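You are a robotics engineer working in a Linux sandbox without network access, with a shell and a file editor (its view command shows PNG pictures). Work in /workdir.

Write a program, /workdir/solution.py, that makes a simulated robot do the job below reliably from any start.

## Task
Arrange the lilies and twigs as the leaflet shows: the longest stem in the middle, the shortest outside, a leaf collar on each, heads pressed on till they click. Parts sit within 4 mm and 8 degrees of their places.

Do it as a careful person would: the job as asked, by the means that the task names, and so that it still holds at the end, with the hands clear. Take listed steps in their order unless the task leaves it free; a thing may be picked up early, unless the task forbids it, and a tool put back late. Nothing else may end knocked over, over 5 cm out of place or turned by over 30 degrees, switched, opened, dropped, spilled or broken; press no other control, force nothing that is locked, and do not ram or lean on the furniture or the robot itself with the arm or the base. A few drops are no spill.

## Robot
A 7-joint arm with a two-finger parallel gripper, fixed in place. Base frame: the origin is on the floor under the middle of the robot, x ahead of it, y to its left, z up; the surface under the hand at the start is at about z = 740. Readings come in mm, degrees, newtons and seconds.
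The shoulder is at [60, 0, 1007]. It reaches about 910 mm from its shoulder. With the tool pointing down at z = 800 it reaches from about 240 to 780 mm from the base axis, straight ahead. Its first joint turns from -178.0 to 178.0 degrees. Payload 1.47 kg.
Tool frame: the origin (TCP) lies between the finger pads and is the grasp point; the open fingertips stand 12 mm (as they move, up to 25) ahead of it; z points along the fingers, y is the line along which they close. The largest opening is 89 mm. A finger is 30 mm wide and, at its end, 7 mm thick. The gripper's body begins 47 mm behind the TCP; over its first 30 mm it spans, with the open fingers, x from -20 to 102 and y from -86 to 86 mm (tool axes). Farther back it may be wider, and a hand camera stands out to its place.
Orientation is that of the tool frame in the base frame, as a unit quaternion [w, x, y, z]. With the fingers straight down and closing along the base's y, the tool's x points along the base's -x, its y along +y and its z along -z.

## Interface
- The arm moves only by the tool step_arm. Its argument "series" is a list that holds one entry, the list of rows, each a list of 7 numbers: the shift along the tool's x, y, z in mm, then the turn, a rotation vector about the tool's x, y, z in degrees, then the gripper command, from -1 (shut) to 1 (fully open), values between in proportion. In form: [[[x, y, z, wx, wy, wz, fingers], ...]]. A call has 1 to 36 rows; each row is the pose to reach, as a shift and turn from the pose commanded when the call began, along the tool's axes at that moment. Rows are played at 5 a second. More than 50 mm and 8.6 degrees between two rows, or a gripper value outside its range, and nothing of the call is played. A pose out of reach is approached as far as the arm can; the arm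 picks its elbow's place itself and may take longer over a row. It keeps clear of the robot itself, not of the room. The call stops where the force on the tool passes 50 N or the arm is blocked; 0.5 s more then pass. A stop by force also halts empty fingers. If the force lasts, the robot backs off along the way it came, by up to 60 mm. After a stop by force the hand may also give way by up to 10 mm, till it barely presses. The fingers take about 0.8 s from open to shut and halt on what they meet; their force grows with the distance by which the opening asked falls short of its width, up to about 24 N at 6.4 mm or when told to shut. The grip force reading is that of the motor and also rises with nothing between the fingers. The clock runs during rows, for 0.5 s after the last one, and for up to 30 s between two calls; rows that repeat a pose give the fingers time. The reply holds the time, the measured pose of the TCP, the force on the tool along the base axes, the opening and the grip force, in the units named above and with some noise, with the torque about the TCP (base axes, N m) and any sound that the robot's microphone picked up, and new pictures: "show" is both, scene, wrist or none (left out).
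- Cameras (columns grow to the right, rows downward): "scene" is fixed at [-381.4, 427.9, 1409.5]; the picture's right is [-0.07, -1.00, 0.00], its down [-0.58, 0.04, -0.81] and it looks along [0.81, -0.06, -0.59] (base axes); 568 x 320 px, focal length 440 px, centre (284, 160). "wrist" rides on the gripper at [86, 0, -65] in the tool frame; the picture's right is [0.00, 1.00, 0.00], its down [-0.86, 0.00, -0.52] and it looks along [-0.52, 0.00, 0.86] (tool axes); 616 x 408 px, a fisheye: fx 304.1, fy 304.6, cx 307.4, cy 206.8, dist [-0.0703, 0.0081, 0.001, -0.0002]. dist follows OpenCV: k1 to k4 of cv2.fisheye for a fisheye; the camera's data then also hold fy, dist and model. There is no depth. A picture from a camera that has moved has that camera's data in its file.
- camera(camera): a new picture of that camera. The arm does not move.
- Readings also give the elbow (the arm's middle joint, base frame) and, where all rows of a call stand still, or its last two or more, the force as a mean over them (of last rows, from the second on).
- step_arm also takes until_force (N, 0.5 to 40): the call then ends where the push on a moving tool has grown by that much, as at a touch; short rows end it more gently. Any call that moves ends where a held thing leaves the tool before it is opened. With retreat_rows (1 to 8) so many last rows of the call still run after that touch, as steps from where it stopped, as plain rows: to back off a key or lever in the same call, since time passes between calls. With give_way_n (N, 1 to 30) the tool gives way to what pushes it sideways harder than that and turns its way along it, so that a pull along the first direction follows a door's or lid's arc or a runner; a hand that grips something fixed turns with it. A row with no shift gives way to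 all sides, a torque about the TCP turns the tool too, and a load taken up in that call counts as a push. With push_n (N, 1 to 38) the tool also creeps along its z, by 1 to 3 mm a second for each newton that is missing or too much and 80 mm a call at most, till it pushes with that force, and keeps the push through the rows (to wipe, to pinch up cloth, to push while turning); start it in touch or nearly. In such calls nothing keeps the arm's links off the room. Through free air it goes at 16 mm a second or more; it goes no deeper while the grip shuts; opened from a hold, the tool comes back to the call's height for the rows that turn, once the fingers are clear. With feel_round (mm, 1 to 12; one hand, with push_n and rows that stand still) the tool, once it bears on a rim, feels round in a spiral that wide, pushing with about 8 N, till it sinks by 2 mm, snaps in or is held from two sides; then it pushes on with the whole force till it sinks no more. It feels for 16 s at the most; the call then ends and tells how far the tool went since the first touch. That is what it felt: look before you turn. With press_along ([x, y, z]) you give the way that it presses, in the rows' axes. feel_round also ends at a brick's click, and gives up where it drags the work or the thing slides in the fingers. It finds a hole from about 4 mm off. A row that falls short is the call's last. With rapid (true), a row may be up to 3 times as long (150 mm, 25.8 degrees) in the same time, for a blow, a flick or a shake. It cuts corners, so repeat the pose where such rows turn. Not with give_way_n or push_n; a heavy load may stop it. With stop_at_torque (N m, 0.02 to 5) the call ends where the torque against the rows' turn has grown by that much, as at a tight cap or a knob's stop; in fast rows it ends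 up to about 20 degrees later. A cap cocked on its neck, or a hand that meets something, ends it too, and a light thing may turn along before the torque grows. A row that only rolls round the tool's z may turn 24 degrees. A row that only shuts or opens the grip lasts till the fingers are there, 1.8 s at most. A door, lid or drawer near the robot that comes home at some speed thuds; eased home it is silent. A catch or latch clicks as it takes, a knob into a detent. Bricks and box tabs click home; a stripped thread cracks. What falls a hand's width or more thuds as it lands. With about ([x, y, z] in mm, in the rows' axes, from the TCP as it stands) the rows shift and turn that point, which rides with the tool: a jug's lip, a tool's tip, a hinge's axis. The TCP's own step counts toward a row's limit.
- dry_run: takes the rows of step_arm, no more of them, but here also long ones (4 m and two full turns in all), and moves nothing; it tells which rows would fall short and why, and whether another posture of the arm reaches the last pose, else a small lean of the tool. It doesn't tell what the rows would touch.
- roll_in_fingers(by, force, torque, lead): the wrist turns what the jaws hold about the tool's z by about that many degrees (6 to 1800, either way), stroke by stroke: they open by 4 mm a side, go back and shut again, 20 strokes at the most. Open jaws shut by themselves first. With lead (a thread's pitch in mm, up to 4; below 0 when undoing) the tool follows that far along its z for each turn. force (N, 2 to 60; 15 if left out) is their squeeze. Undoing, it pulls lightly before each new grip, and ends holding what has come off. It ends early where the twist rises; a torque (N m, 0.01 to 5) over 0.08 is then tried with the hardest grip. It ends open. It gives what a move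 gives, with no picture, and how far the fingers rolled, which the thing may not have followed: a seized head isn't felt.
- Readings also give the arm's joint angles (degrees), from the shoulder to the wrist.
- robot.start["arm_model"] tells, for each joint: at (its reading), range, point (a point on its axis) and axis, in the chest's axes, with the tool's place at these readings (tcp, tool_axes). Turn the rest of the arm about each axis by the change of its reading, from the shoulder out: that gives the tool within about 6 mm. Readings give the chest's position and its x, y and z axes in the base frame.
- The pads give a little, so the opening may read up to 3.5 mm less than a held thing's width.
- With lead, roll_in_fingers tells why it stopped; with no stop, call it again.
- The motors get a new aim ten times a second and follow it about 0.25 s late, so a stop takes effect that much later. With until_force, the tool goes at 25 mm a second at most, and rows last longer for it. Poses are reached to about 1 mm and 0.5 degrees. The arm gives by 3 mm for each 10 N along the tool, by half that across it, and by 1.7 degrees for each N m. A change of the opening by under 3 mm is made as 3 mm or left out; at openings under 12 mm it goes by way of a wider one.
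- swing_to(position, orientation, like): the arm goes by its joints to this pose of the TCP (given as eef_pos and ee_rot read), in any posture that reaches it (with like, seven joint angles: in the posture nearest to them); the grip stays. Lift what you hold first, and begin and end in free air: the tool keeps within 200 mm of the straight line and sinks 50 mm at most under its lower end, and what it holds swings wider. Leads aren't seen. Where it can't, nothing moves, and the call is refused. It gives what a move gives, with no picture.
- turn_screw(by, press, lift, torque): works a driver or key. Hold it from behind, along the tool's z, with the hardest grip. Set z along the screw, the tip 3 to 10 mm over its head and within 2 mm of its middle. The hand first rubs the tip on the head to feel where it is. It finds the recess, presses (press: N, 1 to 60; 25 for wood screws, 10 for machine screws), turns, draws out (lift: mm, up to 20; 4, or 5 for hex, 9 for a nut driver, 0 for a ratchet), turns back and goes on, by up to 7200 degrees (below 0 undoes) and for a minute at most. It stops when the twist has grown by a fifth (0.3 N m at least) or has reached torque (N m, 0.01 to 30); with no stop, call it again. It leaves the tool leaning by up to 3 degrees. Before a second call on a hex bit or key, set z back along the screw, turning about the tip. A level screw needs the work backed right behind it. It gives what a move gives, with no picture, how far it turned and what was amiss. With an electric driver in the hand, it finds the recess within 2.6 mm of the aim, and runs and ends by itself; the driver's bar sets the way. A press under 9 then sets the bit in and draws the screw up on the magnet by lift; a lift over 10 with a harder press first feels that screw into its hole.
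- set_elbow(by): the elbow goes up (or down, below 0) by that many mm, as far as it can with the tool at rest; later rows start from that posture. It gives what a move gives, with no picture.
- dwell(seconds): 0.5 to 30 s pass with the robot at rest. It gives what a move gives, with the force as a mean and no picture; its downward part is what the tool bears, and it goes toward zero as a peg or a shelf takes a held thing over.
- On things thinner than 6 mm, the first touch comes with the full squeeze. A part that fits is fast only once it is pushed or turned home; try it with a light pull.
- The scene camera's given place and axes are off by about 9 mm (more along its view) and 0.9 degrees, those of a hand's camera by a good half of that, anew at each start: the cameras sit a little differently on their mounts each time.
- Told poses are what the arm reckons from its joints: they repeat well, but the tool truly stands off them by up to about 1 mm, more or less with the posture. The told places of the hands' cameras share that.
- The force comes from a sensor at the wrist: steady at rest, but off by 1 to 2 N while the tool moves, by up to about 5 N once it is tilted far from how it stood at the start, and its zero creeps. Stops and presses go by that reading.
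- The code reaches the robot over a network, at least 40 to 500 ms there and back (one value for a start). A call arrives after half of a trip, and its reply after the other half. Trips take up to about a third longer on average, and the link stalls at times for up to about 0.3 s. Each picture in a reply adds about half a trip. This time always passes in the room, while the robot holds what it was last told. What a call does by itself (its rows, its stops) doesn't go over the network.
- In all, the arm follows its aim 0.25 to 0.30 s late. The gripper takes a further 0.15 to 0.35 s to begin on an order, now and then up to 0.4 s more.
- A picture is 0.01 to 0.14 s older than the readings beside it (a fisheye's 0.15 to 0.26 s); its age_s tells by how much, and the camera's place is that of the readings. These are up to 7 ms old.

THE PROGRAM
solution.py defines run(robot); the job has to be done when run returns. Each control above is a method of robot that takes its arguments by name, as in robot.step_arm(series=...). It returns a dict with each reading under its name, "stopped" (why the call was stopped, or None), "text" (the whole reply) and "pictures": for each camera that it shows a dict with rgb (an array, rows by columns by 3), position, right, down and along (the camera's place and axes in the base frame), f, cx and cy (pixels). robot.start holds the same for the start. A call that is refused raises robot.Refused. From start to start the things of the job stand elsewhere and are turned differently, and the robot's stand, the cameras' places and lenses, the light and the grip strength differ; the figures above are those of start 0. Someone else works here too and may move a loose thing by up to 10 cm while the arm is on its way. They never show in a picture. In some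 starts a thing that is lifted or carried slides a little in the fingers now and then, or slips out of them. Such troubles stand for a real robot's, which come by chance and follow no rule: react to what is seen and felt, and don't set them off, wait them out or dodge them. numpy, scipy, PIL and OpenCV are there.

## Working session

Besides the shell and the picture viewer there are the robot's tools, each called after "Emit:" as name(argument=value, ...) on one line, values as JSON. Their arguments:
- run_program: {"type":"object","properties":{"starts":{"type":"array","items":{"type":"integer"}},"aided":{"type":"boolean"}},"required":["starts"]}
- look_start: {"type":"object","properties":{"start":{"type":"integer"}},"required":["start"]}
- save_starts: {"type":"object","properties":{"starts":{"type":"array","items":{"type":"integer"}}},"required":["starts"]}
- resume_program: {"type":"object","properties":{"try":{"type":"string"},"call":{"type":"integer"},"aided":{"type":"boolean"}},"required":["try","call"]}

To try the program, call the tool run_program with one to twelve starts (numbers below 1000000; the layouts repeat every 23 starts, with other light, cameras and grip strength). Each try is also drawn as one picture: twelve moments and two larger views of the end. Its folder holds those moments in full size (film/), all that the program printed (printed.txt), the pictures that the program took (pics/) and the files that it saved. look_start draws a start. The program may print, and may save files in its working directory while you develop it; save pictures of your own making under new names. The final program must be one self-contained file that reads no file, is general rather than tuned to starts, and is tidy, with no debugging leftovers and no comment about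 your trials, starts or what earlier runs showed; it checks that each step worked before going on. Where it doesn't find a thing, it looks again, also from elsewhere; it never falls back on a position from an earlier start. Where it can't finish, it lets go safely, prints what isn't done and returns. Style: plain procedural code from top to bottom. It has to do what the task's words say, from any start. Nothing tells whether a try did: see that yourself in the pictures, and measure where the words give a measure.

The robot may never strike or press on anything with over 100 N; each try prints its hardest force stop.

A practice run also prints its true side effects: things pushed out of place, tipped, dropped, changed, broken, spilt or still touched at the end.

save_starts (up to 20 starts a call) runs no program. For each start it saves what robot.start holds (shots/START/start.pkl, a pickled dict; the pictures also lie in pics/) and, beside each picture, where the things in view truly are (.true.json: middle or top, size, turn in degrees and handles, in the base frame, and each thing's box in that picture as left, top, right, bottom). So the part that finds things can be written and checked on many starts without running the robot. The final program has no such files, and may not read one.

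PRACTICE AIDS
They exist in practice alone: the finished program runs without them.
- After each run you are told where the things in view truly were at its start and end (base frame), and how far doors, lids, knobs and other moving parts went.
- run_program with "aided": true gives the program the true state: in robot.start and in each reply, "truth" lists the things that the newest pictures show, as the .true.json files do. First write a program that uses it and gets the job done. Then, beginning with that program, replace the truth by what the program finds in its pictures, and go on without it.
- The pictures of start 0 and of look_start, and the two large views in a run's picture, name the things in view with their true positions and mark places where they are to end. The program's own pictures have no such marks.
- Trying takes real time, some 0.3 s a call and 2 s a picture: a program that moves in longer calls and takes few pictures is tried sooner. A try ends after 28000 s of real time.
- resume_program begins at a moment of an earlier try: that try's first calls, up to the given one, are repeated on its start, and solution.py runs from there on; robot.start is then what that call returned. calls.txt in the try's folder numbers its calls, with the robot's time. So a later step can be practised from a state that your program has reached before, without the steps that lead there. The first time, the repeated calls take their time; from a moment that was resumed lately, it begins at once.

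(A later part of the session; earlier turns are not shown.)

```bash
cd /workdir && cat src/p6.py
```

```text
# ---------------------------------------------------------------- choosing grasps and places

def hold(pivot, heading, tilt, x, z, width, opening, cost, contacts, roll=0, direct=False):
    """Variants of one way to grip a part, each given by where the hand stands on the part.

    The pivot, a frame in the part, lies at x and z in the tool. Of each group of contacts (given
    across and along the pivot's z), one has to lie between the pads. A direct grasp is fit for
    putting the part in its place; the others serve to lay it down better."""
    heading, tilt, x, roll, cost, direct = np.broadcast_arrays(heading, tilt, x, roll, cost, direct)
    return Record(pivot=pivot, heading=heading, tilt=tilt, x=x, z=z, roll=roll, width=width,
                  opening=opening, cost=cost.astype(float), direct=direct,
                  contacts=[np.insert(np.array(group, float), 1, 0, axis=1) for group in contacts])


def rod_holds(part):
    """Across a lying rod from above; along a standing one, between the buds if it is a twig."""
    length = 2 * SHAPES[part.kind].middle
    if part.pose[2, 2] < 0.7:
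        tilt, swerve = combinations([-100, -90, -80, 80, 90, 100], [0, -12, 12])
        heading = bearing(part.pose[2, :3]) + 180 * (tilt > 0) + swerve
        heights = [49] if part.kind == "twig" else [length - 22, length - 34, length - 77]
        return [hold(shift(z=height), heading, tilt, 0, 17, 6, 18, abs(swerve) + 30 * (tilt > 0),
                     [[(0, -10), (0, 0), (0, 10)]], direct=True)
                for height in heights if height > 45]
    tilt, side = combinations([0, 12, 24, 35, 45, 55, -12, -24, -35], [90, -90])
    if part.kind != "twig":
        tilt, side = combinations([0, 15, 30, 45, -15, -30], np.arange(0, 360, 15))
    x = np.sign(tilt) * np.minimum(0, 15 - 32 * sin(abs(tilt)))
    if part.kind != "twig":
        return [hold(shift(z=length - 28), side, tilt, x, 24.4, 6, 24, 0.8 * abs(tilt), [[(0, 14)]],
                     direct=True)]
    return [hold(shift(z=182 - 17 * pair), 131.25 - 137.5 * pair + side, tilt, x, 24.4, 6.7, 30,
                 0.8 * abs(tilt) + 10 * pair, [[(0, 14)]], direct=True) for pair in range(3)]


def collar_holds(part):
    """Across the tube, a leaf's edges, both leaves' tips, the tube's foot, and a leaf's faces.

    A leaf may roll between the pads, so that grip is no first choice for putting a collar on."""
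    heading, tilt, roll, x = combinations([0, 180], np.arange(-60, 61, 15), [0, -15, 15, -28, 28],
                                          [0, -4, 4, -8, 8, -11, 11, -17, 17])
    cost = 0.7 * abs(tilt) + 1.4 * abs(roll) + 0.4 * abs(x)
    edges = [(-17, 8), (17, 8), (-21, 11), (21, 11)]
    holds = [hold(shift(z=12), heading, tilt, x, 13, 14, 25, cost,
                  [[(0, -2), (0, 1)], [(0, -9), (0, -5), *edges]], roll, direct=True),
             hold(shift(z=12), heading, tilt, x, 13, 14.4, 25, cost + 60, [edges[2:]], roll,
                  direct=bool(part.tried))]
    heading, tilt, x = combinations([90, -90], np.arange(-180, 180, 15), [0, -6, 6, -10, 10])
    holds.append(hold(shift(z=28.3), heading, tilt, x, 3, 83.5, FULL_GAP, 50 + 0.5 * abs(x), [[(0, 0)]]))
    heading, tilt, x = combinations([90, -90], [-120, -105, -90, -75, 75, 90, 105, 120], [-11, 11])
    holds.append(hold(shift(z=4), heading, tilt, x, 17, 14, 21, 90, [[(0, -2)]]))
    heading, tilt, x = combinations([0, 180], np.arange(-45, 46, 15), [-12, -8, 8, 12])
    return holds + [hold(turn(z=leaf) @ shift(32, 0, 28) @ turn(x=side), heading, tilt, x, 18, 3, 16,
                         80 + 0.3 * abs(tilt), [[(0, 0)]])
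                    for leaf in (0, 180) for side in (90, -90)]


def head_holds():
    """Across two opposite petal tips, two pairs of them or any two, by the cup, and by the tube."""
    heading, tilt = combinations(np.arange(0, 360, 60), [-25, -35, -45, -55, -65, -75, -90, -105,
                                                         -120, -12, 0, 20, 40, 60, 75, 90, 105, 120])
    top, cost, direct = shift(z=61.5), 0.5 * abs(tilt + 45), (tilt > -80) & (tilt < -20)
    tips = hold(top, heading + 30, tilt, 0, 12, 56, 68, cost, [[(0, 0)]], direct=direct)
    pairs = hold(top, heading, tilt, 0, 6, 49.6, 62, cost + 10, [[(-12, 0)], [(12, 0)]], direct=direct)
    heading, tilt, swerve = combinations(np.arange(0, 360, 60), np.arange(-135, 150, 15), [0, -15, 15])
    rim = hold(top, heading + swerve, tilt, 0, 6, 49.6, 62, 40 + abs(swerve), [[(-13.7, 0), (13.7, 0)]])
    heading, tilt, x = combinations(np.arange(0, 360, 15), np.arange(-135, 150, 15), [0, -6, 6])
    cup = hold(shift(z=30), heading, tilt, x, 12, 33, 48, 45, [[(0, 7)]])
    heading, tilt, x = combinations(np.arange(0, 360, 15), np.arange(-165, 181, 30), [-9, 9])
    return [tips, pairs, rim, cup, hold(shift(z=9), heading, tilt, x, 17, 13.6, 25, 90, [[(0, 2)]])]


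def pad_cover(points, gap):
    """How far inside the pads' outline the best of these points (m, n, 3) of the tool lies."""
    depth = fingertip(gap) - points[..., 2]
    return np.minimum(15 - abs(points[..., 0]), np.minimum(depth, 37 - depth)).max(1)


def crowding(distance):
    """The cost of coming this near to something; infinite where it would be touched."""
    return np.where(distance > 0.3, 60 / (1 + np.maximum(distance, 0)), np.inf)


def sweep_distance(poses, gap, balls):
    """For each series of poses (m, k, 4, 4), the hand's least distance from the spheres;
    below zero where it would meet a solid."""
    flat = poses.reshape(-1, 4, 4)
    distance = np.where(hand_distance(flat, gap) > 0.3, ball_distance(flat, gap, balls), -1)
    return distance.reshape(len(poses), -1).min(1)


def free_grasps(part, way, direct):
    """The variants of a hold that grip the part well where it lies and touch nothing else."""
    own, others, pivot = SHAPES[part.kind].balls, obstacles(part), way.pivot
    square = pivot @ hand_axes(way.heading, way.tilt) @ shift(-way.x, 0, -way.z)
    tools = part.pose @ pivot @ turn(x=way.roll) @ inv(pivot) @ square
    tips = apply(tools, np.vstack([vectors(*combinations(
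        [-15, 0, 15], [-gap / 2 - 6.5, -gap / 2, gap / 2, gap / 2 + 6.5], [fingertip(gap)]))
        for gap in (way.width, way.opening)]))
    lift = np.maximum(0, 0.9 + (support_height(tips, 2) - tips[..., 2]).max(1))
    upward = tools[:, 2, :3] * [1, 0, 1]
    tools = tools @ pose_of(upward * (lift / (norm(upward, axis=1) ** 2 + 1e-6))[:, None])
    gripped = inv(pivot @ turn(x=-way.roll) @ inv(pivot) @ inv(part.pose) @ tools)
    pivots = pivot @ turn(z=way.heading)
    cover = np.min([pad_cover(apply(gripped @ pivots, group), way.width) for group in way.contacts], 0)
    live = np.nonzero((cover > (1.2 if part.kind in RODS else 2.5)) & (tools[:, 2, 2] < -0.3)
                      & (way.direct | (not direct)) & (reach_left(tools) > 0))[0]
    live = live[ball_distance(inv(gripped[live]), max(way.width + 1, 6), own) > -1.5]
    if not len(live):
        return []
    way_in = tools[live, None] @ shift(z=-np.array([0, 8, 18, 30, 45, 70]))
    way_up = shift(z=np.array([0, 15, 35, 60])) @ tools[live, None]
    cost = way.cost[live] + 60 / cover[live] + crowding(np.minimum.reduce([
        sweep_distance(way_in, way.opening, np.vstack([others, moved_balls(part.pose, own, -1)])),
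        sweep_distance(way_up, way.width, others),
        sweep_distance(tools[live, None], (way.width + way.opening) / 2, others)]))
    return [Record(tool=tools[k], cost=total, width=way.width, opening=way.opening, pivot=pivots[k],
                   in_hand=gripped[k],
                   style=(pivot[2, 3], way.width, way.tilt[k], way.x[k], round(lift[k] / 4)))
            for k, total in zip(live, cost) if np.isfinite(total)]


def feasible_grasps(part, direct, previous=None):
    """The grasps by which the arm can take the part as it lies.

    Kinds of grasp that were tried on it cost more, and so does a change from the previous plan."""
    grasps = []
    for way in (rod_holds(part) if part.kind in RODS else head_holds() if part.kind in HEADS
                else collar_holds(part)):
        found = free_grasps(part, way, direct) if way.direct.any() or not direct else []
        for grasp in found:
            grasp.cost += 40 * part.tried.count(grasp.style)
            if previous:
                grasp.cost += min(30, sum(apart(previous.tool, grasp.tool)))
        grasps += sorted(found, key=lambda grasp: grasp.cost)[:70]
    if not grasps:
        return []
    tools = np.array([grasp.tool for grasp in grasps])
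    stops = np.stack([tools @ shift(z=-70), tools, shift(z=55) @ tools], 1)
    for grasp, joints, effort in zip(grasps, *best_postures(stops)):
        grasp.joints, grasp.cost = joints, grasp.cost + effort
    return [grasp for grasp in grasps if np.isfinite(grasp.cost)]


def stem_in(socket):
    return next((part for part in S.parts if part.step is not None and part.kind in RODS
                 and STEPS[part.step][1] == socket), None)


def nominal_pose(step):
    """Where the part of this step belongs, on its stem as that stands or in its socket."""
    kind, socket, direction = STEPS[step]
    stand = S.fixtures["stand"]
    if kind in RODS:
        return stand @ SOCKETS[socket]
    stem = stem_in(socket)
    top = place_of(stem) @ shift(z=STEM_LENGTH[stem.kind])
    along = (inv(top) @ stand @ turn(z=direction))[:3, 0]
    return top @ turn(z=bearing(along)) @ shift(z=-COLLAR_DROP if kind == "collar" else -HEAD_DEPTH)


def places_for(step):
    """The poses at which the part of this step may be let go.

    way is the direction from which it comes in, and entry how far along that it first engages."""
    kind = STEPS[step][0]
    if kind in RODS:
        spin, short = combinations(np.arange(0, 360, 15), [0, 13])
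        entry, cost = SOCKET_DEPTH - short, 3.0 * short
    elif kind == "collar":
        spin, short = combinations([0, 180], [0, 10, 22, 36])
        entry, cost = COLLAR_DROP - short, 2.0 * short
    else:
        spin, short = combinations(np.arange(0, 360, 15), [0])
        entry, cost = HEAD_DEPTH - short, 70.0 * (spin % 60 > 0)
    poses = nominal_pose(step) @ shift(z=short) @ turn(z=spin)
    return Record(poses=poses, way=poses[0, :3, 2], entry=entry, cost=cost, direct=True)


def rack_places():
    """The poses of a rod in any hole of the rack that is known to be free."""
    holes = S.fixtures["rack"] @ S.holes
    feet = np.array([place_of(part)[:3, 3] for part in S.parts])
    holes = holes[norm(holes[:, None, :3, 3] - feet, axis=-1).min(1) > 15]
    hole, spin, short = combinations(np.arange(len(holes)), np.arange(0, 360, 30), [0, 14])
    return Record(poses=holes[hole] @ shift(z=short) @ turn(z=spin), way=UP, entry=RACK_DEPTH - short,
                  cost=2.0 * short, direct=False)


def resting_places(part):
    """Poses on free spots of the table from which a head or a collar is easy to take,
    or, failing that, in which it lies as it did."""
    grid = level_grid((400, 0), 700, 20, S.table).reshape(-1, 3)
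    reach = norm(grid[:, :2], axis=1)
    grid = grid[(reach > 330) & (reach < 680) & (support_height(grid) == S.table)
                & ~over_fixture("leaflet", grid, 90) & (depth_in(S.outline, grid) > 70)]
    room = cKDTree(obstacles(part)[:, :2]).query(grid[:, :2])[0]
    merit = (np.minimum(room, 130) - 0.03 * norm(grid - middle_of(part), axis=1)
             - 0.25 * np.maximum(0, abs(norm(grid[:, :2], axis=1) - 510) - 80))
    if part.kind == "collar":
        yaw, lean, spin = combinations([0, -45, 45, 90], [0, -10, 10, -88, 88], [0, 180])
        rests = turn(z=yaw) @ shift(z=3 + 7.2 * abs(sin(lean))) @ turn(x=lean) @ turn(z=spin)
    else:
        yaw, lean, spin = combinations([0, -50, 50, -100, 100], [0], np.arange(30, 390, 60))
        rests = turn(z=180 + yaw) @ shift(-30, 0, 15) @ turn(y=73.5) @ turn(z=spin)
    as_it_lay = turn(z=-bearing(middle_of(part))) @ pose_of(np.zeros(3), part.pose[:3, :3])
    balls = moved_balls(as_it_lay, SHAPES[part.kind].balls)
    as_it_lay = shift(z=4 + (balls[:, 3] - balls[:, 2]).max()) @ as_it_lay
    rests = np.vstack([rests, turn(z=[0, -60, 60]) @ as_it_lay])
    effort = np.r_[0.2 * abs(yaw) + 2.5 * abs(lean), 300, 300, 300]
    poses, costs = [], []
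    while len(poses) < 3 and len(grid):
        spot, best = grid[merit.argmax()], merit.max()
        poses.append(pose_of(spot) @ turn(z=bearing(spot)) @ rests)
        costs.append(130 - best + effort)
        grid, merit = [values[norm(grid - spot, axis=1) > 120] for values in (grid, merit)]
    if not poses:
        raise Trouble("there is no free spot on the table")
    costs = np.concatenate(costs)
    return Record(poses=np.vstack(poses), way=UP, entry=0 * costs, cost=costs, direct=False)


def spare_places(part):
    return rack_places() if part.kind in RODS else resting_places(part)


def plan_put(part, grasp, in_hand, places):
    """The best of the places for a part that is held like this, or None."""
    tools, balls = places.poses @ inv(in_hand), obstacles(part)
    spare = reach_left(pose_of(np.outer(places.entry + 45, places.way)) @ tools)
    heights = (np.outer(places.entry, [0, 0.25, 0.5, 0.75, 1, 1, 1])
               + np.outer(np.clip(25 + spare, 20, 45), [0, 0, 0, 0, 0, 0.45, 1]))
    way_in = pose_of(heights[..., None] * places.way) @ tools[:, None]
    cost = places.cost + 0.1 * apart(tool_pose(), tools)[1] * (
        norm(tools[:, :3, 3] - tool_pose()[:3, 3], axis=1) < 150)
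    live = np.nonzero((tools[:, 2, 2] < 0.25) & (reach_left(way_in[:, -1]) > 0))[0]
    if len(live):
        live = live[hand_distance(tools[live], grasp.opening) > 0.3]
    if not len(live):
        return None
    distance = np.minimum.reduce([
        sweep_distance(way_in[live], grasp.width, balls),
        sweep_distance(tools[live, None], grasp.opening, balls),
        load_distance(way_in[live, -1], Record(kind=part.kind, in_hand=in_hand), balls) + 2])
    ways_out = np.stack([tools[live, None] @ shift(z=-np.array([8, 18, 30, 45, 60])),
                         pose_of(np.outer([8, 18, 30, 45, 60], places.way)) @ tools[live, None]])
    out = np.array([sweep_distance(way, grasp.opening, balls) for way in ways_out])
    cost = cost[live] + crowding(np.minimum(distance, out.max(0)))
    chosen = np.argsort(cost)[:min(16, np.isfinite(cost).sum())]
    if not len(chosen):
        return None
    joints, effort = best_postures(way_in[live[chosen]][:, [-1, 0]])
    best = np.argmin(effort + cost[chosen])
    if not np.isfinite(effort[best]):
        return None
    k, index = chosen[best], live[chosen[best]]
    return Record(pose=places.poses[index], way=places.way, entry=places.entry[index],
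                  hover=way_in[index, -1], joints=joints[best], cost=effort[best] + cost[k],
                  along_tool=out[0, k] >= min(out[1, k], 4))


def plan_grasp(part, places, previous=None):
    """The grasp that is best for both taking the part and putting it at one of the places."""
    grasps = feasible_grasps(part, places.direct, previous)
    puts, best, least = {}, None, np.inf
    for grasp in sorted(grasps, key=lambda g: g.cost):
        if grasp.cost + min([np.inf] + list(puts.values())) * 0.5 > least and best or len(puts) > 25:
            break
        if grasp.style not in puts:
            plan = plan_put(part, grasp, grasp.in_hand, places)
            puts[grasp.style] = plan.cost if plan else np.inf
        if grasp.cost + puts[grasp.style] < least:
            best, least = grasp, grasp.cost + puts[grasp.style]
    log('plan', part.kind, middle_of(part), 'n', len(grasps), best and (np.array(best.style), '%.0f+%.0f' % (best.cost, least - best.cost), best.joints))  #D
    return best
```

```bash
cd /workdir && cat src/p7.py
```

```text
# ---------------------------------------------------------------- taking a part

# How unsure a part's seat in the fingers is, when it is snug and when it has slid.
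IN_HAND_SPREADS = {"twig": ((1, 0.5, 0.7, 1.5, 0.7, 5), (3, 0.7, 5, 2.5, 5, 20)),
                   "stem": ((0.7, 0.3, 0.7, 0.4, 0.7, 0), (2, 0.4, 5, 0.7, 5, 0)),
                   "collar": ((0.8, 0.3, 0.5, 0.7, 1.2, 2), (4, 0.5, 3, 4, 10, 8)),
                   "head": ((1, 0.5, 1, 1.5, 2, 3), (4, 0.7, 4, 3, 10, 6))}


def see_part(part, views, spread):
    """Measures a loose part afresh; one that fits badly may have been turned over or aside."""
    others = all_but(part)
    clear = unconfused(views, part)
    if match(shape_at(part.kind, part.pose), part.pose, clear)[1] < 0.5:
        clear = views
    pose, score = refit(part.kind, part.pose, clear, spread, 2 * spread)
    log_fit('part', part.kind, part.pose, pose, score, clear)  #D
    if score < GOOD_MATCH[part.kind] + 0.15 and part.step is None:
        known, S.parts = S.parts, others[:]
        find_parts(views, middle_of(part), 50)
        for found in S.parts[len(others):]:
            if found.kind == part.kind and found.score > score + 0.08:
                pose, score = found.pose, found.score
                log_fit('anew', part.kind, part.pose, pose, score, clear)  #D
        S.parts = known
    latest, seen = match(shape_at(part.kind, pose), pose, clear[-1:])
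    if score < FAIR_MATCH or seen > 0.25 and latest < POOR_MATCH:
        lose(part)
        raise Trouble(f"the {NAMES[part.kind]} is not where it was")
    part.pose = pose


def approach(part, grasp, places):
    """Brings the open fingers near the part, looking at it on the way; gives the grasp to use."""
    if S.order > 35:
        set_fingers(25)
    views = []
    for attempt in range(4):
        travel(grasp.tool @ shift(z=-70), grasp.joints)
        if views:
            set_fingers(grasp.opening)
            views = views[:2] + [look(grasp.tool @ shift(z=-42))]
            see_part(part, views, 1)
        else:
            views = look_twice(grasp.tool @ shift(z=-70))
            check_fixtures(views)
            review(views, middle_of(part))
            if part not in S.parts:
                raise Trouble(f"the {NAMES[part.kind]} has been moved")
            see_part(part, views, 3)
        before, grasp = grasp, plan_grasp(part, places, grasp)
        if grasp is None:
            raise Trouble(f"the {NAMES[part.kind]} cannot be taken as it lies")
        distance, angle = apart(before.tool, grasp.tool)
        if len(views) == 3 and distance < 8 and angle < 12 and grasp.width == before.width:
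            return grasp
        if angle > 60 and attempt < 2:
            views = []
    travel(grasp.tool @ shift(z=-70), grasp.joints)
    set_fingers(grasp.opening)
    return grasp


def grip(part, grasp, places):
    """Closes the fingers on a part, with a grasp that lets it be put at one of the places."""
    part.failures += 1
    grasp = approach(part, grasp, places)
    part.tried.append(grasp.style)
    go(grasp.tool @ shift(z=-36))
    feel_toward(grasp.tool, 5)
    if apart(tool_pose(), grasp.tool)[0] > 4:
        raise Trouble(f"the fingers met something on their way to the {NAMES[part.kind]}")
    set_fingers(0)
    log('gap', S.gap, grasp.width, vec6(inv(grasp.tool) @ tool_pose()))  #D
    if abs(S.gap - grasp.width) > 2.5 + 0.08 * grasp.width:
        set_fingers(grasp.opening)
        raise Trouble(f"the fingers did not close on the {NAMES[part.kind]} as planned")
    S.parts.remove(part)
    S.load = Record(kind=part.kind, part=part, grasp=grasp, in_hand=grasp.in_hand, failures=0)


def take(part, grasp, places):
    """Grips a part and lifts it clear."""
    grip(part, grasp, places)
    way = part.pose[:3, 2] if part.pose[2, 2] > 0.9 else UP
    height = 75 if over_fixture("stand", part.pose[None, :3, 3])[0] else 55
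    if not feel_toward(pose_of(height * way) @ tool_pose(), 8, 5):
        raise Trouble(f"the {NAMES[part.kind]} caught on something")


def see_load(views):
    """Measures how the part sits in the fingers, from what these views have in common."""
    shape, before, pivot = SHAPES[S.load.kind], S.load.in_hand, S.load.grasp.pivot
    still = [Record(lens=views[0].lens, told=S.camera, maps=np.min([v.maps for v in views], 0))]
    snug, slid = IN_HAND_SPREADS[SORTS[S.load.kind]]
    poses = [fit(shape, before, still, snug, pivot=pivot, trust=0.004),
             fit(shape, fit(shape, before, still, slid, band=3, pivot=pivot, trust=0.004), still,
                 snug, pivot=pivot, trust=0.002)]
    scores = [match(shape, pose, still)[0] for pose in poses]
    S.load.in_hand = poses[int(scores[1] > scores[0] + 0.05)]
    log_fit('load', S.load.kind, before, S.load.in_hand, scores, views)  #D


# ---------------------------------------------------------------- checking what is in place

def parts_in(socket):
    return [part for part in S.parts if part.step is not None and STEPS[part.step][1] == socket]


def see_stand(views):
    """Measures the stand afresh, by its sockets."""
    shape, before = SHAPES["sockets"], S.fixtures["stand"]
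    poses = [fit(shape, pose, views, (1.2, 1.2, 0, 0, 0, 0.3), 10, trust=0.003)
             for pose in (before, fit(shape, before, views, (5, 5, 0, 0, 0, 1.5), 8, band=3))]
    scores = [match(shape, pose, views)[0] for pose in poses]
    S.fixtures["stand"] = poses[int(scores[1] > scores[0] + 0.05)]
    log_fit('stand', 'stand', before, S.fixtures["stand"], scores, views)  #D


def see_placed(part, views):
    """Measures a part that is in place, which may lean a little in its socket.

    A rod takes along what it carries. Gives how well the part shows, and whether enough of it
    is in view to judge by."""
    kind, socket, _ = STEPS[part.step]
    stand, before, views = S.fixtures["stand"], place_of(part), unconfused(views, part)
    pivot = shift(z=14 - (inv(place_of(stem_in(socket))) @ before)[2, 3])
    spread = (0.7, 0.7, 0, 1.8, 1.8, 0) if kind in RODS else (1, 1, 2, 1.2, 1.2, 5)
    pose = fit(shape_at(kind, before), before, views, spread, pivot=pivot, trust=0.003)
    score, seen = match(shape_at(kind, before), pose, views)
    in_view, upright = seen * len(views) > 0.3, pose[:3, 2] @ (stand @ SOCKETS[socket])[:3, 2] > cos(6)
    if score > FAIR_MATCH and in_view and upright:
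        change = inv(stand) @ pose @ inv(part.pose)
        for moved in parts_in(socket) if kind in RODS else [part]:
            moved.pose = change @ moved.pose
    log_fit('placed%d' % socket, kind, before, pose, (score, seen, *(misfit(part) if kind not in RODS else ())), views)  #D
    return score, in_view


def misfit(part):
    """How much too high a collar or a head sits, and how far it is turned off its direction."""
    error, period = inv(nominal_pose(part.step)) @ place_of(part), 180 if part.kind == "collar" else 60
    return error[2, 3], (bearing(error[:3, 0]) + period / 2) % period - period / 2


def is_askew(part):
    if part.kind != "collar" or part.step is None:
        return False
    height, twist = misfit(part)
    return height > 3.5 or abs(twist) > (7 if len(parts_in(STEPS[part.step][1])) > 2 else 5)


def confirm(part, views):
    """Makes sure that a part is in its place, in doubt by looks from the sides; else it is lost."""
    score, in_view = see_placed(part, views)
    if score > FAIR_MATCH and in_view and not is_askew(part):
        return
    score, in_view = see_placed(part, look_around(middle_of(part), 230, (-45, 45), tilt=45))
    if score < 0.26 and in_view:
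        for gone in parts_in(STEPS[part.step][1]) if part.kind in RODS else [part]:
            lose(gone)
        raise Trouble(f"a {NAMES[part.kind]} is not in its place")


def inspect():
    """Looks over the whole arrangement; the stems show by what they carry."""
    views = look_around(point_of(S.fixtures["stand"], z=120), 330, (-40, 40), tilt=35)
    check_fixtures(views)
    for part in [part for part in S.parts if part.kind not in STEM_LENGTH]:
        confirm(part, views)


# ---------------------------------------------------------------- putting a part in place

def see_place(step, views):
    """Measures the socket or the stem that is to take the part in the fingers."""
    kind, socket, _ = STEPS[step]
    views = [blank_out(view, [piece for piece, _ in pieces_of(kind, view.tool @ S.load.in_hand)])
             for view in views]
    see_stand(views)
    if kind not in RODS:
        score, in_view = see_placed(stem_in(socket), views)
        if score < 0.26 and in_view:
            confirm(stem_in(socket), [])
            raise Trouble("the stem was hard to see")


def plan_for_load(places):
    plan = plan_put(S.load, S.load.grasp, S.load.in_hand, places)
    if plan is None:
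        S.load.failures += 2
        raise Trouble(f"the {NAMES[S.load.kind]} cannot be put down as it is held")
    return plan


def tool_over(plan, height=0.0):
    """The tool's pose that holds the part this far over its place."""
    return pose_of(height * plan.way) @ plan.pose @ inv(S.load.in_hand)


def height_over(plan):
    return (tool_pose()[:3, 3] - tool_over(plan)[:3, 3]) @ plan.way


def line_up(step):
    """Brings the part just over its place, looking at both on the way; gives the plan."""
    plan = plan_for_load(places_for(step))
    for _ in range(3):
        travel(plan.hover, plan.joints)
        views = look_twice(plan.hover)
        check_fixtures(views)
        see_load(views)
        see_place(step, views)
        before, plan = plan, plan_for_load(places_for(step))
        if apart(before.hover, plan.hover)[1] < 20:
            break
    travel(plan.hover, plan.joints)
    relative = inv(nominal_pose(step)) @ plan.pose
    for _ in range(3):
        near = tool_over(plan, plan.entry + 15)
        views = views[:2] + look_twice(near, 20)
        see_load(views[2:])
        see_place(step, views)
        plan.pose = nominal_pose(step) @ relative
        if apart(near, tool_over(plan, plan.entry + 15))[0] < 7:
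            break
    return plan


def engage(plan):
    """Lowers the part until it has gone in, trying a little aside whenever it meets the rim.

    The trials begin where the last part of its kind went in."""
    kind, aim = S.load.kind, plan.pose
    across = unit(np.cross(plan.way, tool_pose()[:3, 1]))
    sideways = np.array([across, np.cross(plan.way, across)])
    inside = 8 if kind == "collar" else plan.entry - min(12, 0.55 * plan.entry)
    offsets = np.array([(0, 0), (-2, 0), (2, 0), (0, 2), (0, -2), (-4, 0), (4, 0)])
    for offset in sorted(offsets, key=lambda offset: norm(offset - S.offsets[SORTS[kind]])):
        plan.pose = pose_of(offset @ sideways) @ aim
        go(tool_over(plan, plan.entry + 7))
        free = feel_toward(tool_over(plan, -2), 4.5, 2)
        log('engage', offset, free, 'height %.1f of %.1f' % (height_over(plan), plan.entry), S.reading['force'])  #D
        if height_over(plan) < inside:
            S.offsets[SORTS[kind]] = 0.6 * offset
            return
        go(tool_over(plan, max(plan.entry, height_over(plan)) + 7))
    raise Trouble(f"the {NAMES[kind]} does not go in")


def press_home(plan):
    """Presses a head on until it clicks."""
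    for force in (18, 26):
        if not S.clicked:
            free = feel_toward(pose_of(-(3 + 0.4 * force) * plan.way) @ tool_pose(), force, 0.4)
            log('press', free, S.clicked, 'height %.1f' % height_over(plan), S.reading['force'])  #D
    if not S.clicked:
        go(pose_of((plan.entry + 25) * plan.way) @ tool_pose(), 10)
        raise Trouble("the head did not click")


def let_go(plan, step=None):
    """Opens the fingers and draws the hand away; gives the part."""
    load, S.load = S.load, None
    part, pose = load.part, tool_pose() @ load.in_hand
    if step is not None:
        spin = bearing((inv(nominal_pose(step)) @ pose)[:3, 0])
        pose = inv(S.fixtures["stand"]) @ nominal_pose(step) @ turn(z=spin)
    part.pose, part.step = pose, step
    S.parts.append(part)
    set_fingers(load.grasp.opening)
    here = tool_pose()
    feel_toward(here @ shift(z=-65) if plan.along_tool else pose_of(65 * plan.way) @ here, 6, 5)
    return part


def leave_in_place(plan, step):
    part = let_go(plan, step)
    views = look_twice(tool_pose())
    see_stand(views)
    confirm(part, views)


def put(step):
    """Puts the part in the fingers in its place and checks it there."""
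    plan = line_up(step)
    S.clicked = False
    engage(plan)
    if S.load.kind in HEADS:
        press_home(plan)
    leave_in_place(plan, step)


def straighten(collar):
    """Turns a collar to its direction and seats it, without taking it off its stem."""
    step, stand = collar.step, S.fixtures["stand"]
    pose = place_of(collar) @ shift(z=-misfit(collar)[0]) @ turn(z=-misfit(collar)[1])
    places = Record(poses=pose[None], way=pose[:3, 2], entry=np.zeros(1), cost=np.zeros(1), direct=True)
    collar.pose, collar.step = place_of(collar), None
    try:
        grasp = plan_grasp(collar, places)
        if grasp is None:
            raise Trouble("a leaf collar sits askew and cannot be reached")
        grip(collar, grasp, places)
    except Trouble:
        collar.pose, collar.step = inv(stand) @ collar.pose, step
        raise
    plan = Record(pose=pose, way=places.way, along_tool=True)
    feel_toward(tool_over(plan, -1), 5, 2)
    leave_in_place(plan, step)


# ---------------------------------------------------------------- making parts easier to take

def set_aside():
    """Puts the part in the fingers back in the rack, or down on a free spot of the table."""
    plan = plan_for_load(spare_places(S.load.part))
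    for _ in range(2):
        travel(plan.hover, plan.joints)
        views = look_twice(plan.hover, 20)
        see_load(views)
        before, plan = plan, plan_for_load(spare_places(S.load.part))
        if apart(before.hover, plan.hover)[0] < 60:
            break
    travel(plan.hover, plan.joints)
    if S.load.kind in RODS:
        engage(plan)
    else:
        go(tool_over(plan, 10))
        feel_toward(tool_over(plan, -14), 4, 2)
    let_go(plan).failures = 0


def move_aside(part):
    """Lays a part where it is easy to take; tells whether there was a way to do so."""
    part.pose, step, part.step = place_of(part), part.step, None
    places = spare_places(part)
    grasp = plan_grasp(part, places)
    if grasp is None:
        if step is not None:
            part.pose, part.step = inv(S.fixtures["stand"]) @ part.pose, step
        return False
    take(part, grasp, places)
    set_aside()
    return True


def free_up(parts):
    """Lays one of these parts better, if need be after moving away what hems it in."""
    for part in parts:
        if move_aside(part):
            return
    for part in parts:
        def distance(other):
            return norm((middle_of(other) - middle_of(part))[:2]) - 40 * (other.kind in RODS)
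        near = [other for other in S.parts if other is not part and distance(other) < 100
                and (other.step is None or other.kind == "twig")]
        for other in sorted(near, key=distance):
            if move_aside(other) and move_aside(part):
                return
    lose(parts[0])
    raise Trouble(f"no {NAMES[parts[0].kind]} can be taken as it lies")


def in_the_way(part):
    """Whether a loose part lies on the stand, or would be hard to take once the rods stand there."""
    if part.step is not None or part.failures > 2:
        return False
    if over_fixture("stand", hull_points(part.kind, part.pose)).any():
        return True
    if next_step() > 0 or part.kind in RODS or not over_fixture("stand", middle_of(part)[None], 140)[0]:
        return False
    known = S.parts
    S.parts = known + [Record(kind=kind, pose=SOCKETS[socket], step=step)
                       for step, (kind, socket, _) in enumerate(STEPS) if kind in RODS]
    cost = min((grasp.cost for grasp in feasible_grasps(part, direct=True)), default=np.inf)
    S.parts = known
    return cost > 90


# ---------------------------------------------------------------- the job

def fetch(step):
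    """Takes a part for this step, or else makes one easier to take."""
    kind, places = STEPS[step][0], places_for(step)
    if not loose_parts(kind):
        search_table(kind)
    options = [(plan_grasp(part, places), part) for part in loose_parts(kind) if part.failures < 3]
    options = [(grasp.cost + 60 * part.failures, grasp, part) for grasp, part in options if grasp]
    if options:
        _, grasp, part = min(options, key=lambda option: option[0])
        take(part, grasp, places)
    else:
        free_up(sorted(loose_parts(kind), key=lambda part: part.failures))


def next_step():
    return min(set(range(len(STEPS) + 1)) - {part.step for part in S.parts})


def askew_collars():
    return [part for part in S.parts if is_askew(part)]


def advance(step):
    """Does the next thing that the job calls for; tells whether all is done."""
    if S.load and (step == len(STEPS) or S.load.kind != STEPS[step][0] or S.load.failures > 2):
        return set_aside()
    if not S.load:
        search_last_seen()
        for collar in askew_collars():
            if collar.failures < 4:
                collar.failures += 1
                return straighten(collar)
        for part in filter(in_the_way, S.parts[:]):
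            if move_aside(part):
                return False
        if step == len(STEPS):
            inspect()
            return all(collar.failures >= 4 for collar in askew_collars())
        fetch(step)
    if S.load:
        put(step)
    return False


def work():
    """Goes through the leaflet's steps, beginning a step again whenever it does not work out."""
    tries, setback = np.zeros(len(STEPS) + 1, int), None
    while tries[step := next_step()] < 14:
        tries[step] += 1
        try:
            log_step(step)  #D
            if setback:
                setback = None
                back_away()
            if advance(step):
                log('tries', tries.tolist())  #D
                return
        except (Trouble, S.robot.Refused) as trouble:
            log('TROUBLE', trouble)  #D
            setback = trouble
            if S.load:
                S.load.failures += 1
    raise Trouble(setback or "a step took too many tries")


def let_go_safely():
    """Puts down whatever is still held and takes the hand up out of the way."""
    for action in (set_aside, put_down_here):
        if S.load:
            with suppress(Trouble, S.robot.Refused):
                back_away()
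                action()
    with suppress(Trouble, S.robot.Refused):
        if clearance(tool_pose()[None])[0] < 40:
            look_around(point_of(S.fixtures["stand"], z=120), 400)


def put_down_here():
    feel_toward(shift(z=S.table - tool_pose()[2, 3]) @ tool_pose(), 4, 8)
    let_go(Record(way=UP, along_tool=True))


def report():
    placed = {part.step for part in S.parts}
    for step, (kind, socket, _) in enumerate(STEPS):
        if step not in placed:
            print(f"Not done: the {NAMES[kind]} at socket {socket + 1}.")
    for collar in askew_collars():
        print(f"Not done: the leaf collar at socket {STEPS[collar.step][1] + 1} sits askew.")
    if next_step() == len(STEPS) and not askew_collars():
        print("All twigs, stems, collars and heads are in place.")


def begin(robot):
    S.robot, S.load, S.clicked = robot, None, False
    note(robot.start)
    S.order, S.arm = FULL_GAP, arm_model(robot.start)
    S.camera, S.mount = inv(tool_pose()) @ told_eye(robot.start["pictures"]["wrist"]), np.eye(4)
    S.table, S.fixtures, S.parts, S.last_seen = 740, {}, [], []
    S.floor, S.offsets = S.table + 280, dict.fromkeys(SORTS.values(), 0)


def run(robot):
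    begin(robot)
    try:
        first_survey()
        work()
    except (Trouble, robot.Refused) as trouble:
        print(f"Giving up: {trouble}.")
    if "stand" in S.fixtures:
        let_go_safely()
    report()
```

```bash
cd /workdir && ls runs | tail -8; ls runs/023_start26; for s in 26 31 41 48; do echo "--- $s"; ./sm 23 $s | cut -c1-260 | head -40; done; cat dev/hook.py dev/st.py
```

```text
020_start1
021_start23
021_start25
022_start19
023_start26
023_start31
023_start41
023_start48
calls.txt
film
film.png
fits.pkl
log.txt
pics
printed.txt
replies.txt
solution.py
states.pkl
world.pkl
--- 26
world call 28 t 87.5 mount [2.
s0 #28  FIX !the stand has been moved
s0 #38  g14.4
s5 #177  g6.0 e e
s7 #229  g6.0 [240 stopped in row 6: the held thing left the tool; the commanded pose is now the measured] !the short stem slipped out of the fingers
s7 #240  f f f f f GONE-short f f f f f !the short stem has been moved
s8 #271  g6.0 e e e e e !a short stem is not in its place
s8 #319  f !the short stem cannot be taken as it lies
s8 #326  !no short stem can be taken as it lies
s8 #327  f !no short stem can be taken as it lies
s8 #331  f !no short stem can be taken as it lies
s8 #335  f !no short stem can be taken as it lies
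s8 #339  f !no short stem can be taken as it lies
s8 #343  f !no short stem can be taken as it lies
s8 #347  f !no short stem can be taken as it lies
s8 #351  f !no short stem can be taken as it lies
s8 #355  f !no short stem can be taken as it lies
s8 #359  f !no short stem can be taken as it lies
s8 #363  f !no short stem can be taken as it lies
s8 #367  f !no short stem can be taken as it lies
--- 31
world call 26 t 80.2 mount [-5
s6 #160  g6.0 e e
s12 #318  !the fingers met something on their way to the leaf collar
s13 #361  g84.0
s14 #413  g56.0 e e
s15 #447  !the white head cannot be taken as it lies
s15 #453  !the white head cannot be taken as it lies
s15 #458  g56.0
s17 #537  g56.0
--- 41
world call 22 t 62.6 mount [0.
s0 #22  g49.6
s8 #229  g6.1 e e
s10 #284  g15.7
s10 #304  g14.8 [321 stopped in row 13: the arm was blocked (forearm on something outside); the commanded p]
s10 #323  g15.9
s10 #345  g83.5
s10 #366  g14.5
s10 #386  g13.9
s10 #406  f f f f ANEW g83.5
s10 #433  g13.9
s10 #455  g14.5
s10 #473  g14.5
s10 #494  g83.5
s10 #512  g14.5
s10 #533  g13.9
s10 #551  g14.5
--- 48
world call 28 t 83.0 mount [3.
s0 #28  g56.0
s0 #49  !the arm did not get where it was sent
s0 #51  g6.4 e e e e e e e !the twig does not go in
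s0 #90  e e
s1 #106  g6.7 e e
s11 #341  g16.0 !the leaf collar cannot be put down as it is held
s11 #357  !the arm did not get where it was sent
s11 #359 
s11 #370  f f f f f ANEW !the leaf collar cannot be taken as it lies
s11 #373  g3.9 !the fingers did not close on the leaf collar as planned
s11 #384  f f ANEW !the leaf collar cannot be taken as it lies
s11 #388  !there is no free way to the next place
s11 #404  !there is no free way to the next place
s11 #405  !there is no free way to the next place
s11 #406  !there is no free way to the next place
s11 #407  !there is no free way to the next place
s11 #408  !there is no free way to the next place
s11 #409  !there is no free way to the next place
s11 #410  !there is no free way to the next place


# dev hook
import pickle as _pk, time as _tm
np.set_printoptions(precision=1, suppress=True, linewidth=200)
S.calls = -1; S.pics = -1; S.t0 = _tm.time()
def vec6(T): return np.r_[T[:3,3],rotation_vector(T)]
def log(*a):
    with open('log.txt','a') as f: print(*a,file=f)
def log_reply(r):
    S.calls += 1; S.pics += 'wrist' in (r.get('pictures') or {})
    h=[l for l in r['text'].splitlines() if l.startswith('heard')]
    with open('replies.txt','a') as f: print(S.calls,r['t'],r['eef_pos'],r['force'],r['finger_gap'],r.get('grasp_force'),np.round(r['joint angles']),r.get('stopped'),h,file=f)
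    if r.get('stopped') and 'force on the tool changed' not in r['stopped'] or h: log('  call',S.calls,r.get('stopped'),h)
    if r.get('truth'): S.truth=r['truth']
def log_view(v):
    v.number=S.pics; v.gap=S.gap
def _true(kind,pose):
    T=getattr(S,'truth',None)
    if not T or kind not in NAMES: return ''
    c={'twig':106.5,'collar':15.3,'white':31.5,'yellow':31.5}.get(kind) or STEM_LENGTH[kind]/2
    p=point_of(pose,z=c); T=[t for t in T if kind in t['name']]
    if not T: return ''
    t=min(T,key=lambda t:norm(p-t['centre']))
    return 'ERR %s tilt %.0f/%s yaw %.0f/%s'%(p-t['centre'],np.degrees(np.arccos(min(1,pose[2,2]))),t['tilt'],bearing(pose[:3,0]),t['yaw'])
def log_fit(tag,kind,before,after,score,views):
    world=tool_pose()@after if tag=='load' else after
    d=inv(before)@after
    if tag=='load': d=inv(S.load.grasp.pivot)@d@S.load.grasp.pivot
    log('  fit',tag,kind,'#%d p%d'%(S.calls,S.pics),'d',vec6(d),'score',' '.join('%.2f'%x for x in np.ravel(score)),_true(kind,world))
    with open('fits.pkl','ab') as f: _pk.dump(dict(tag=tag,kind=kind,call=S.calls,before=before,after=after,score=score,views=[(v.number,v.gap) for v in views],tool=tool_pose(),
        cast=S.cast,mount=S.mount,camera=S.camera,pivot=S.load.grasp.pivot if S.load else None,in_hand=S.load.in_hand if S.load else None,truth=getattr(S,'truth',None),
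        parts=[(p.kind,place_of(p),p.step) for p in S.parts],fixtures=dict(S.fixtures)),f)
def log_world():
    log('world call',S.calls,'t',S.reading['t'],'mount',np.round(vec6(S.mount),2).tolist(),'table',S.table,{k:missing(k) for k in NAMES if missing(k)},'stand',vec6(S.fixtures['stand']))
    _pk.dump((S.fixtures,[vars(p) for p in S.parts],S.outline,S.cast,S.mount,S.camera),open('world.pkl','wb'))
def log_grasps(*a): pass

def _plain(x):
    if isinstance(x,Record): return ('Record',{k:_plain(v) for k,v in vars(x).items()})
    if isinstance(x,list): return [_plain(v) for v in x]
    return x
def _rich(x):
    if isinstance(x,tuple) and len(x)==2 and isinstance(x[0],str) and x[0]=='Record': return Record(**{k:_rich(v) for k,v in x[1].items()})
    if isinstance(x,list): return [_rich(v) for v in x]
    return x
def log_step(step):
    log('=== step', step, STEPS[step:step+1], 'call', S.calls, 't %.0f real %.0f'%(S.reading['t'],_tm.time()-S.t0))
    st={k:_plain(v) for k,v in vars(S).items() if k not in ('robot','reading','truth','t0')}
    st['reading']={k:v for k,v in S.reading.items() if k in ('ee_rot','eef_pos','joint angles','finger_gap','t','stopped','force')}
    with open('states.pkl','ab') as f: _pk.dump(st,f)
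DEFAULTS={'offsets':dict.fromkeys(SORTS.values(),0)}
# load a state of a run into S:  state(run,start,call)
exec(open('/workdir/dev/off.py').read())
def states(d):
    out=[]
    with open(d+'/states.pkl','rb') as f:
        while True:
            try: out.append(pickle.load(f))
            except EOFError: return out
def rich(x):
    if isinstance(x,tuple) and len(x)==2 and isinstance(x[0],str) and x[0]=='Record': return Record(**{k:rich(v) for k,v in x[1].items()})
    if isinstance(x,list): return [rich(v) for v in x]
    return x
def state(run,start,call):
    d=rdir(run,start); st=[s for s in states(d) if s['calls']==call][0]
    for k,v in st.items(): setattr(S,k,rich(v))
    return d
import re
def at_call(d,call):
    """sets the reading to that of a call that has a fit"""
    F=[f for f in rfits(d) if f['call']>=call][0]
    l=[l for l in open(d+'/replies.txt') if l.startswith('%d '%F['call'])][0]; q=np.array(re.findall(r'\[([^\]]*)\]',l)[2].split(),float)
    x,y,z,w=Rotation.from_matrix(F['tool'][:3,:3]).as_quat(); S.reading={'ee_rot':[w,x,y,z],'eef_pos':F['tool'][:3,3],'joint angles':q,'stopped':None,'t':0}
    return F
```

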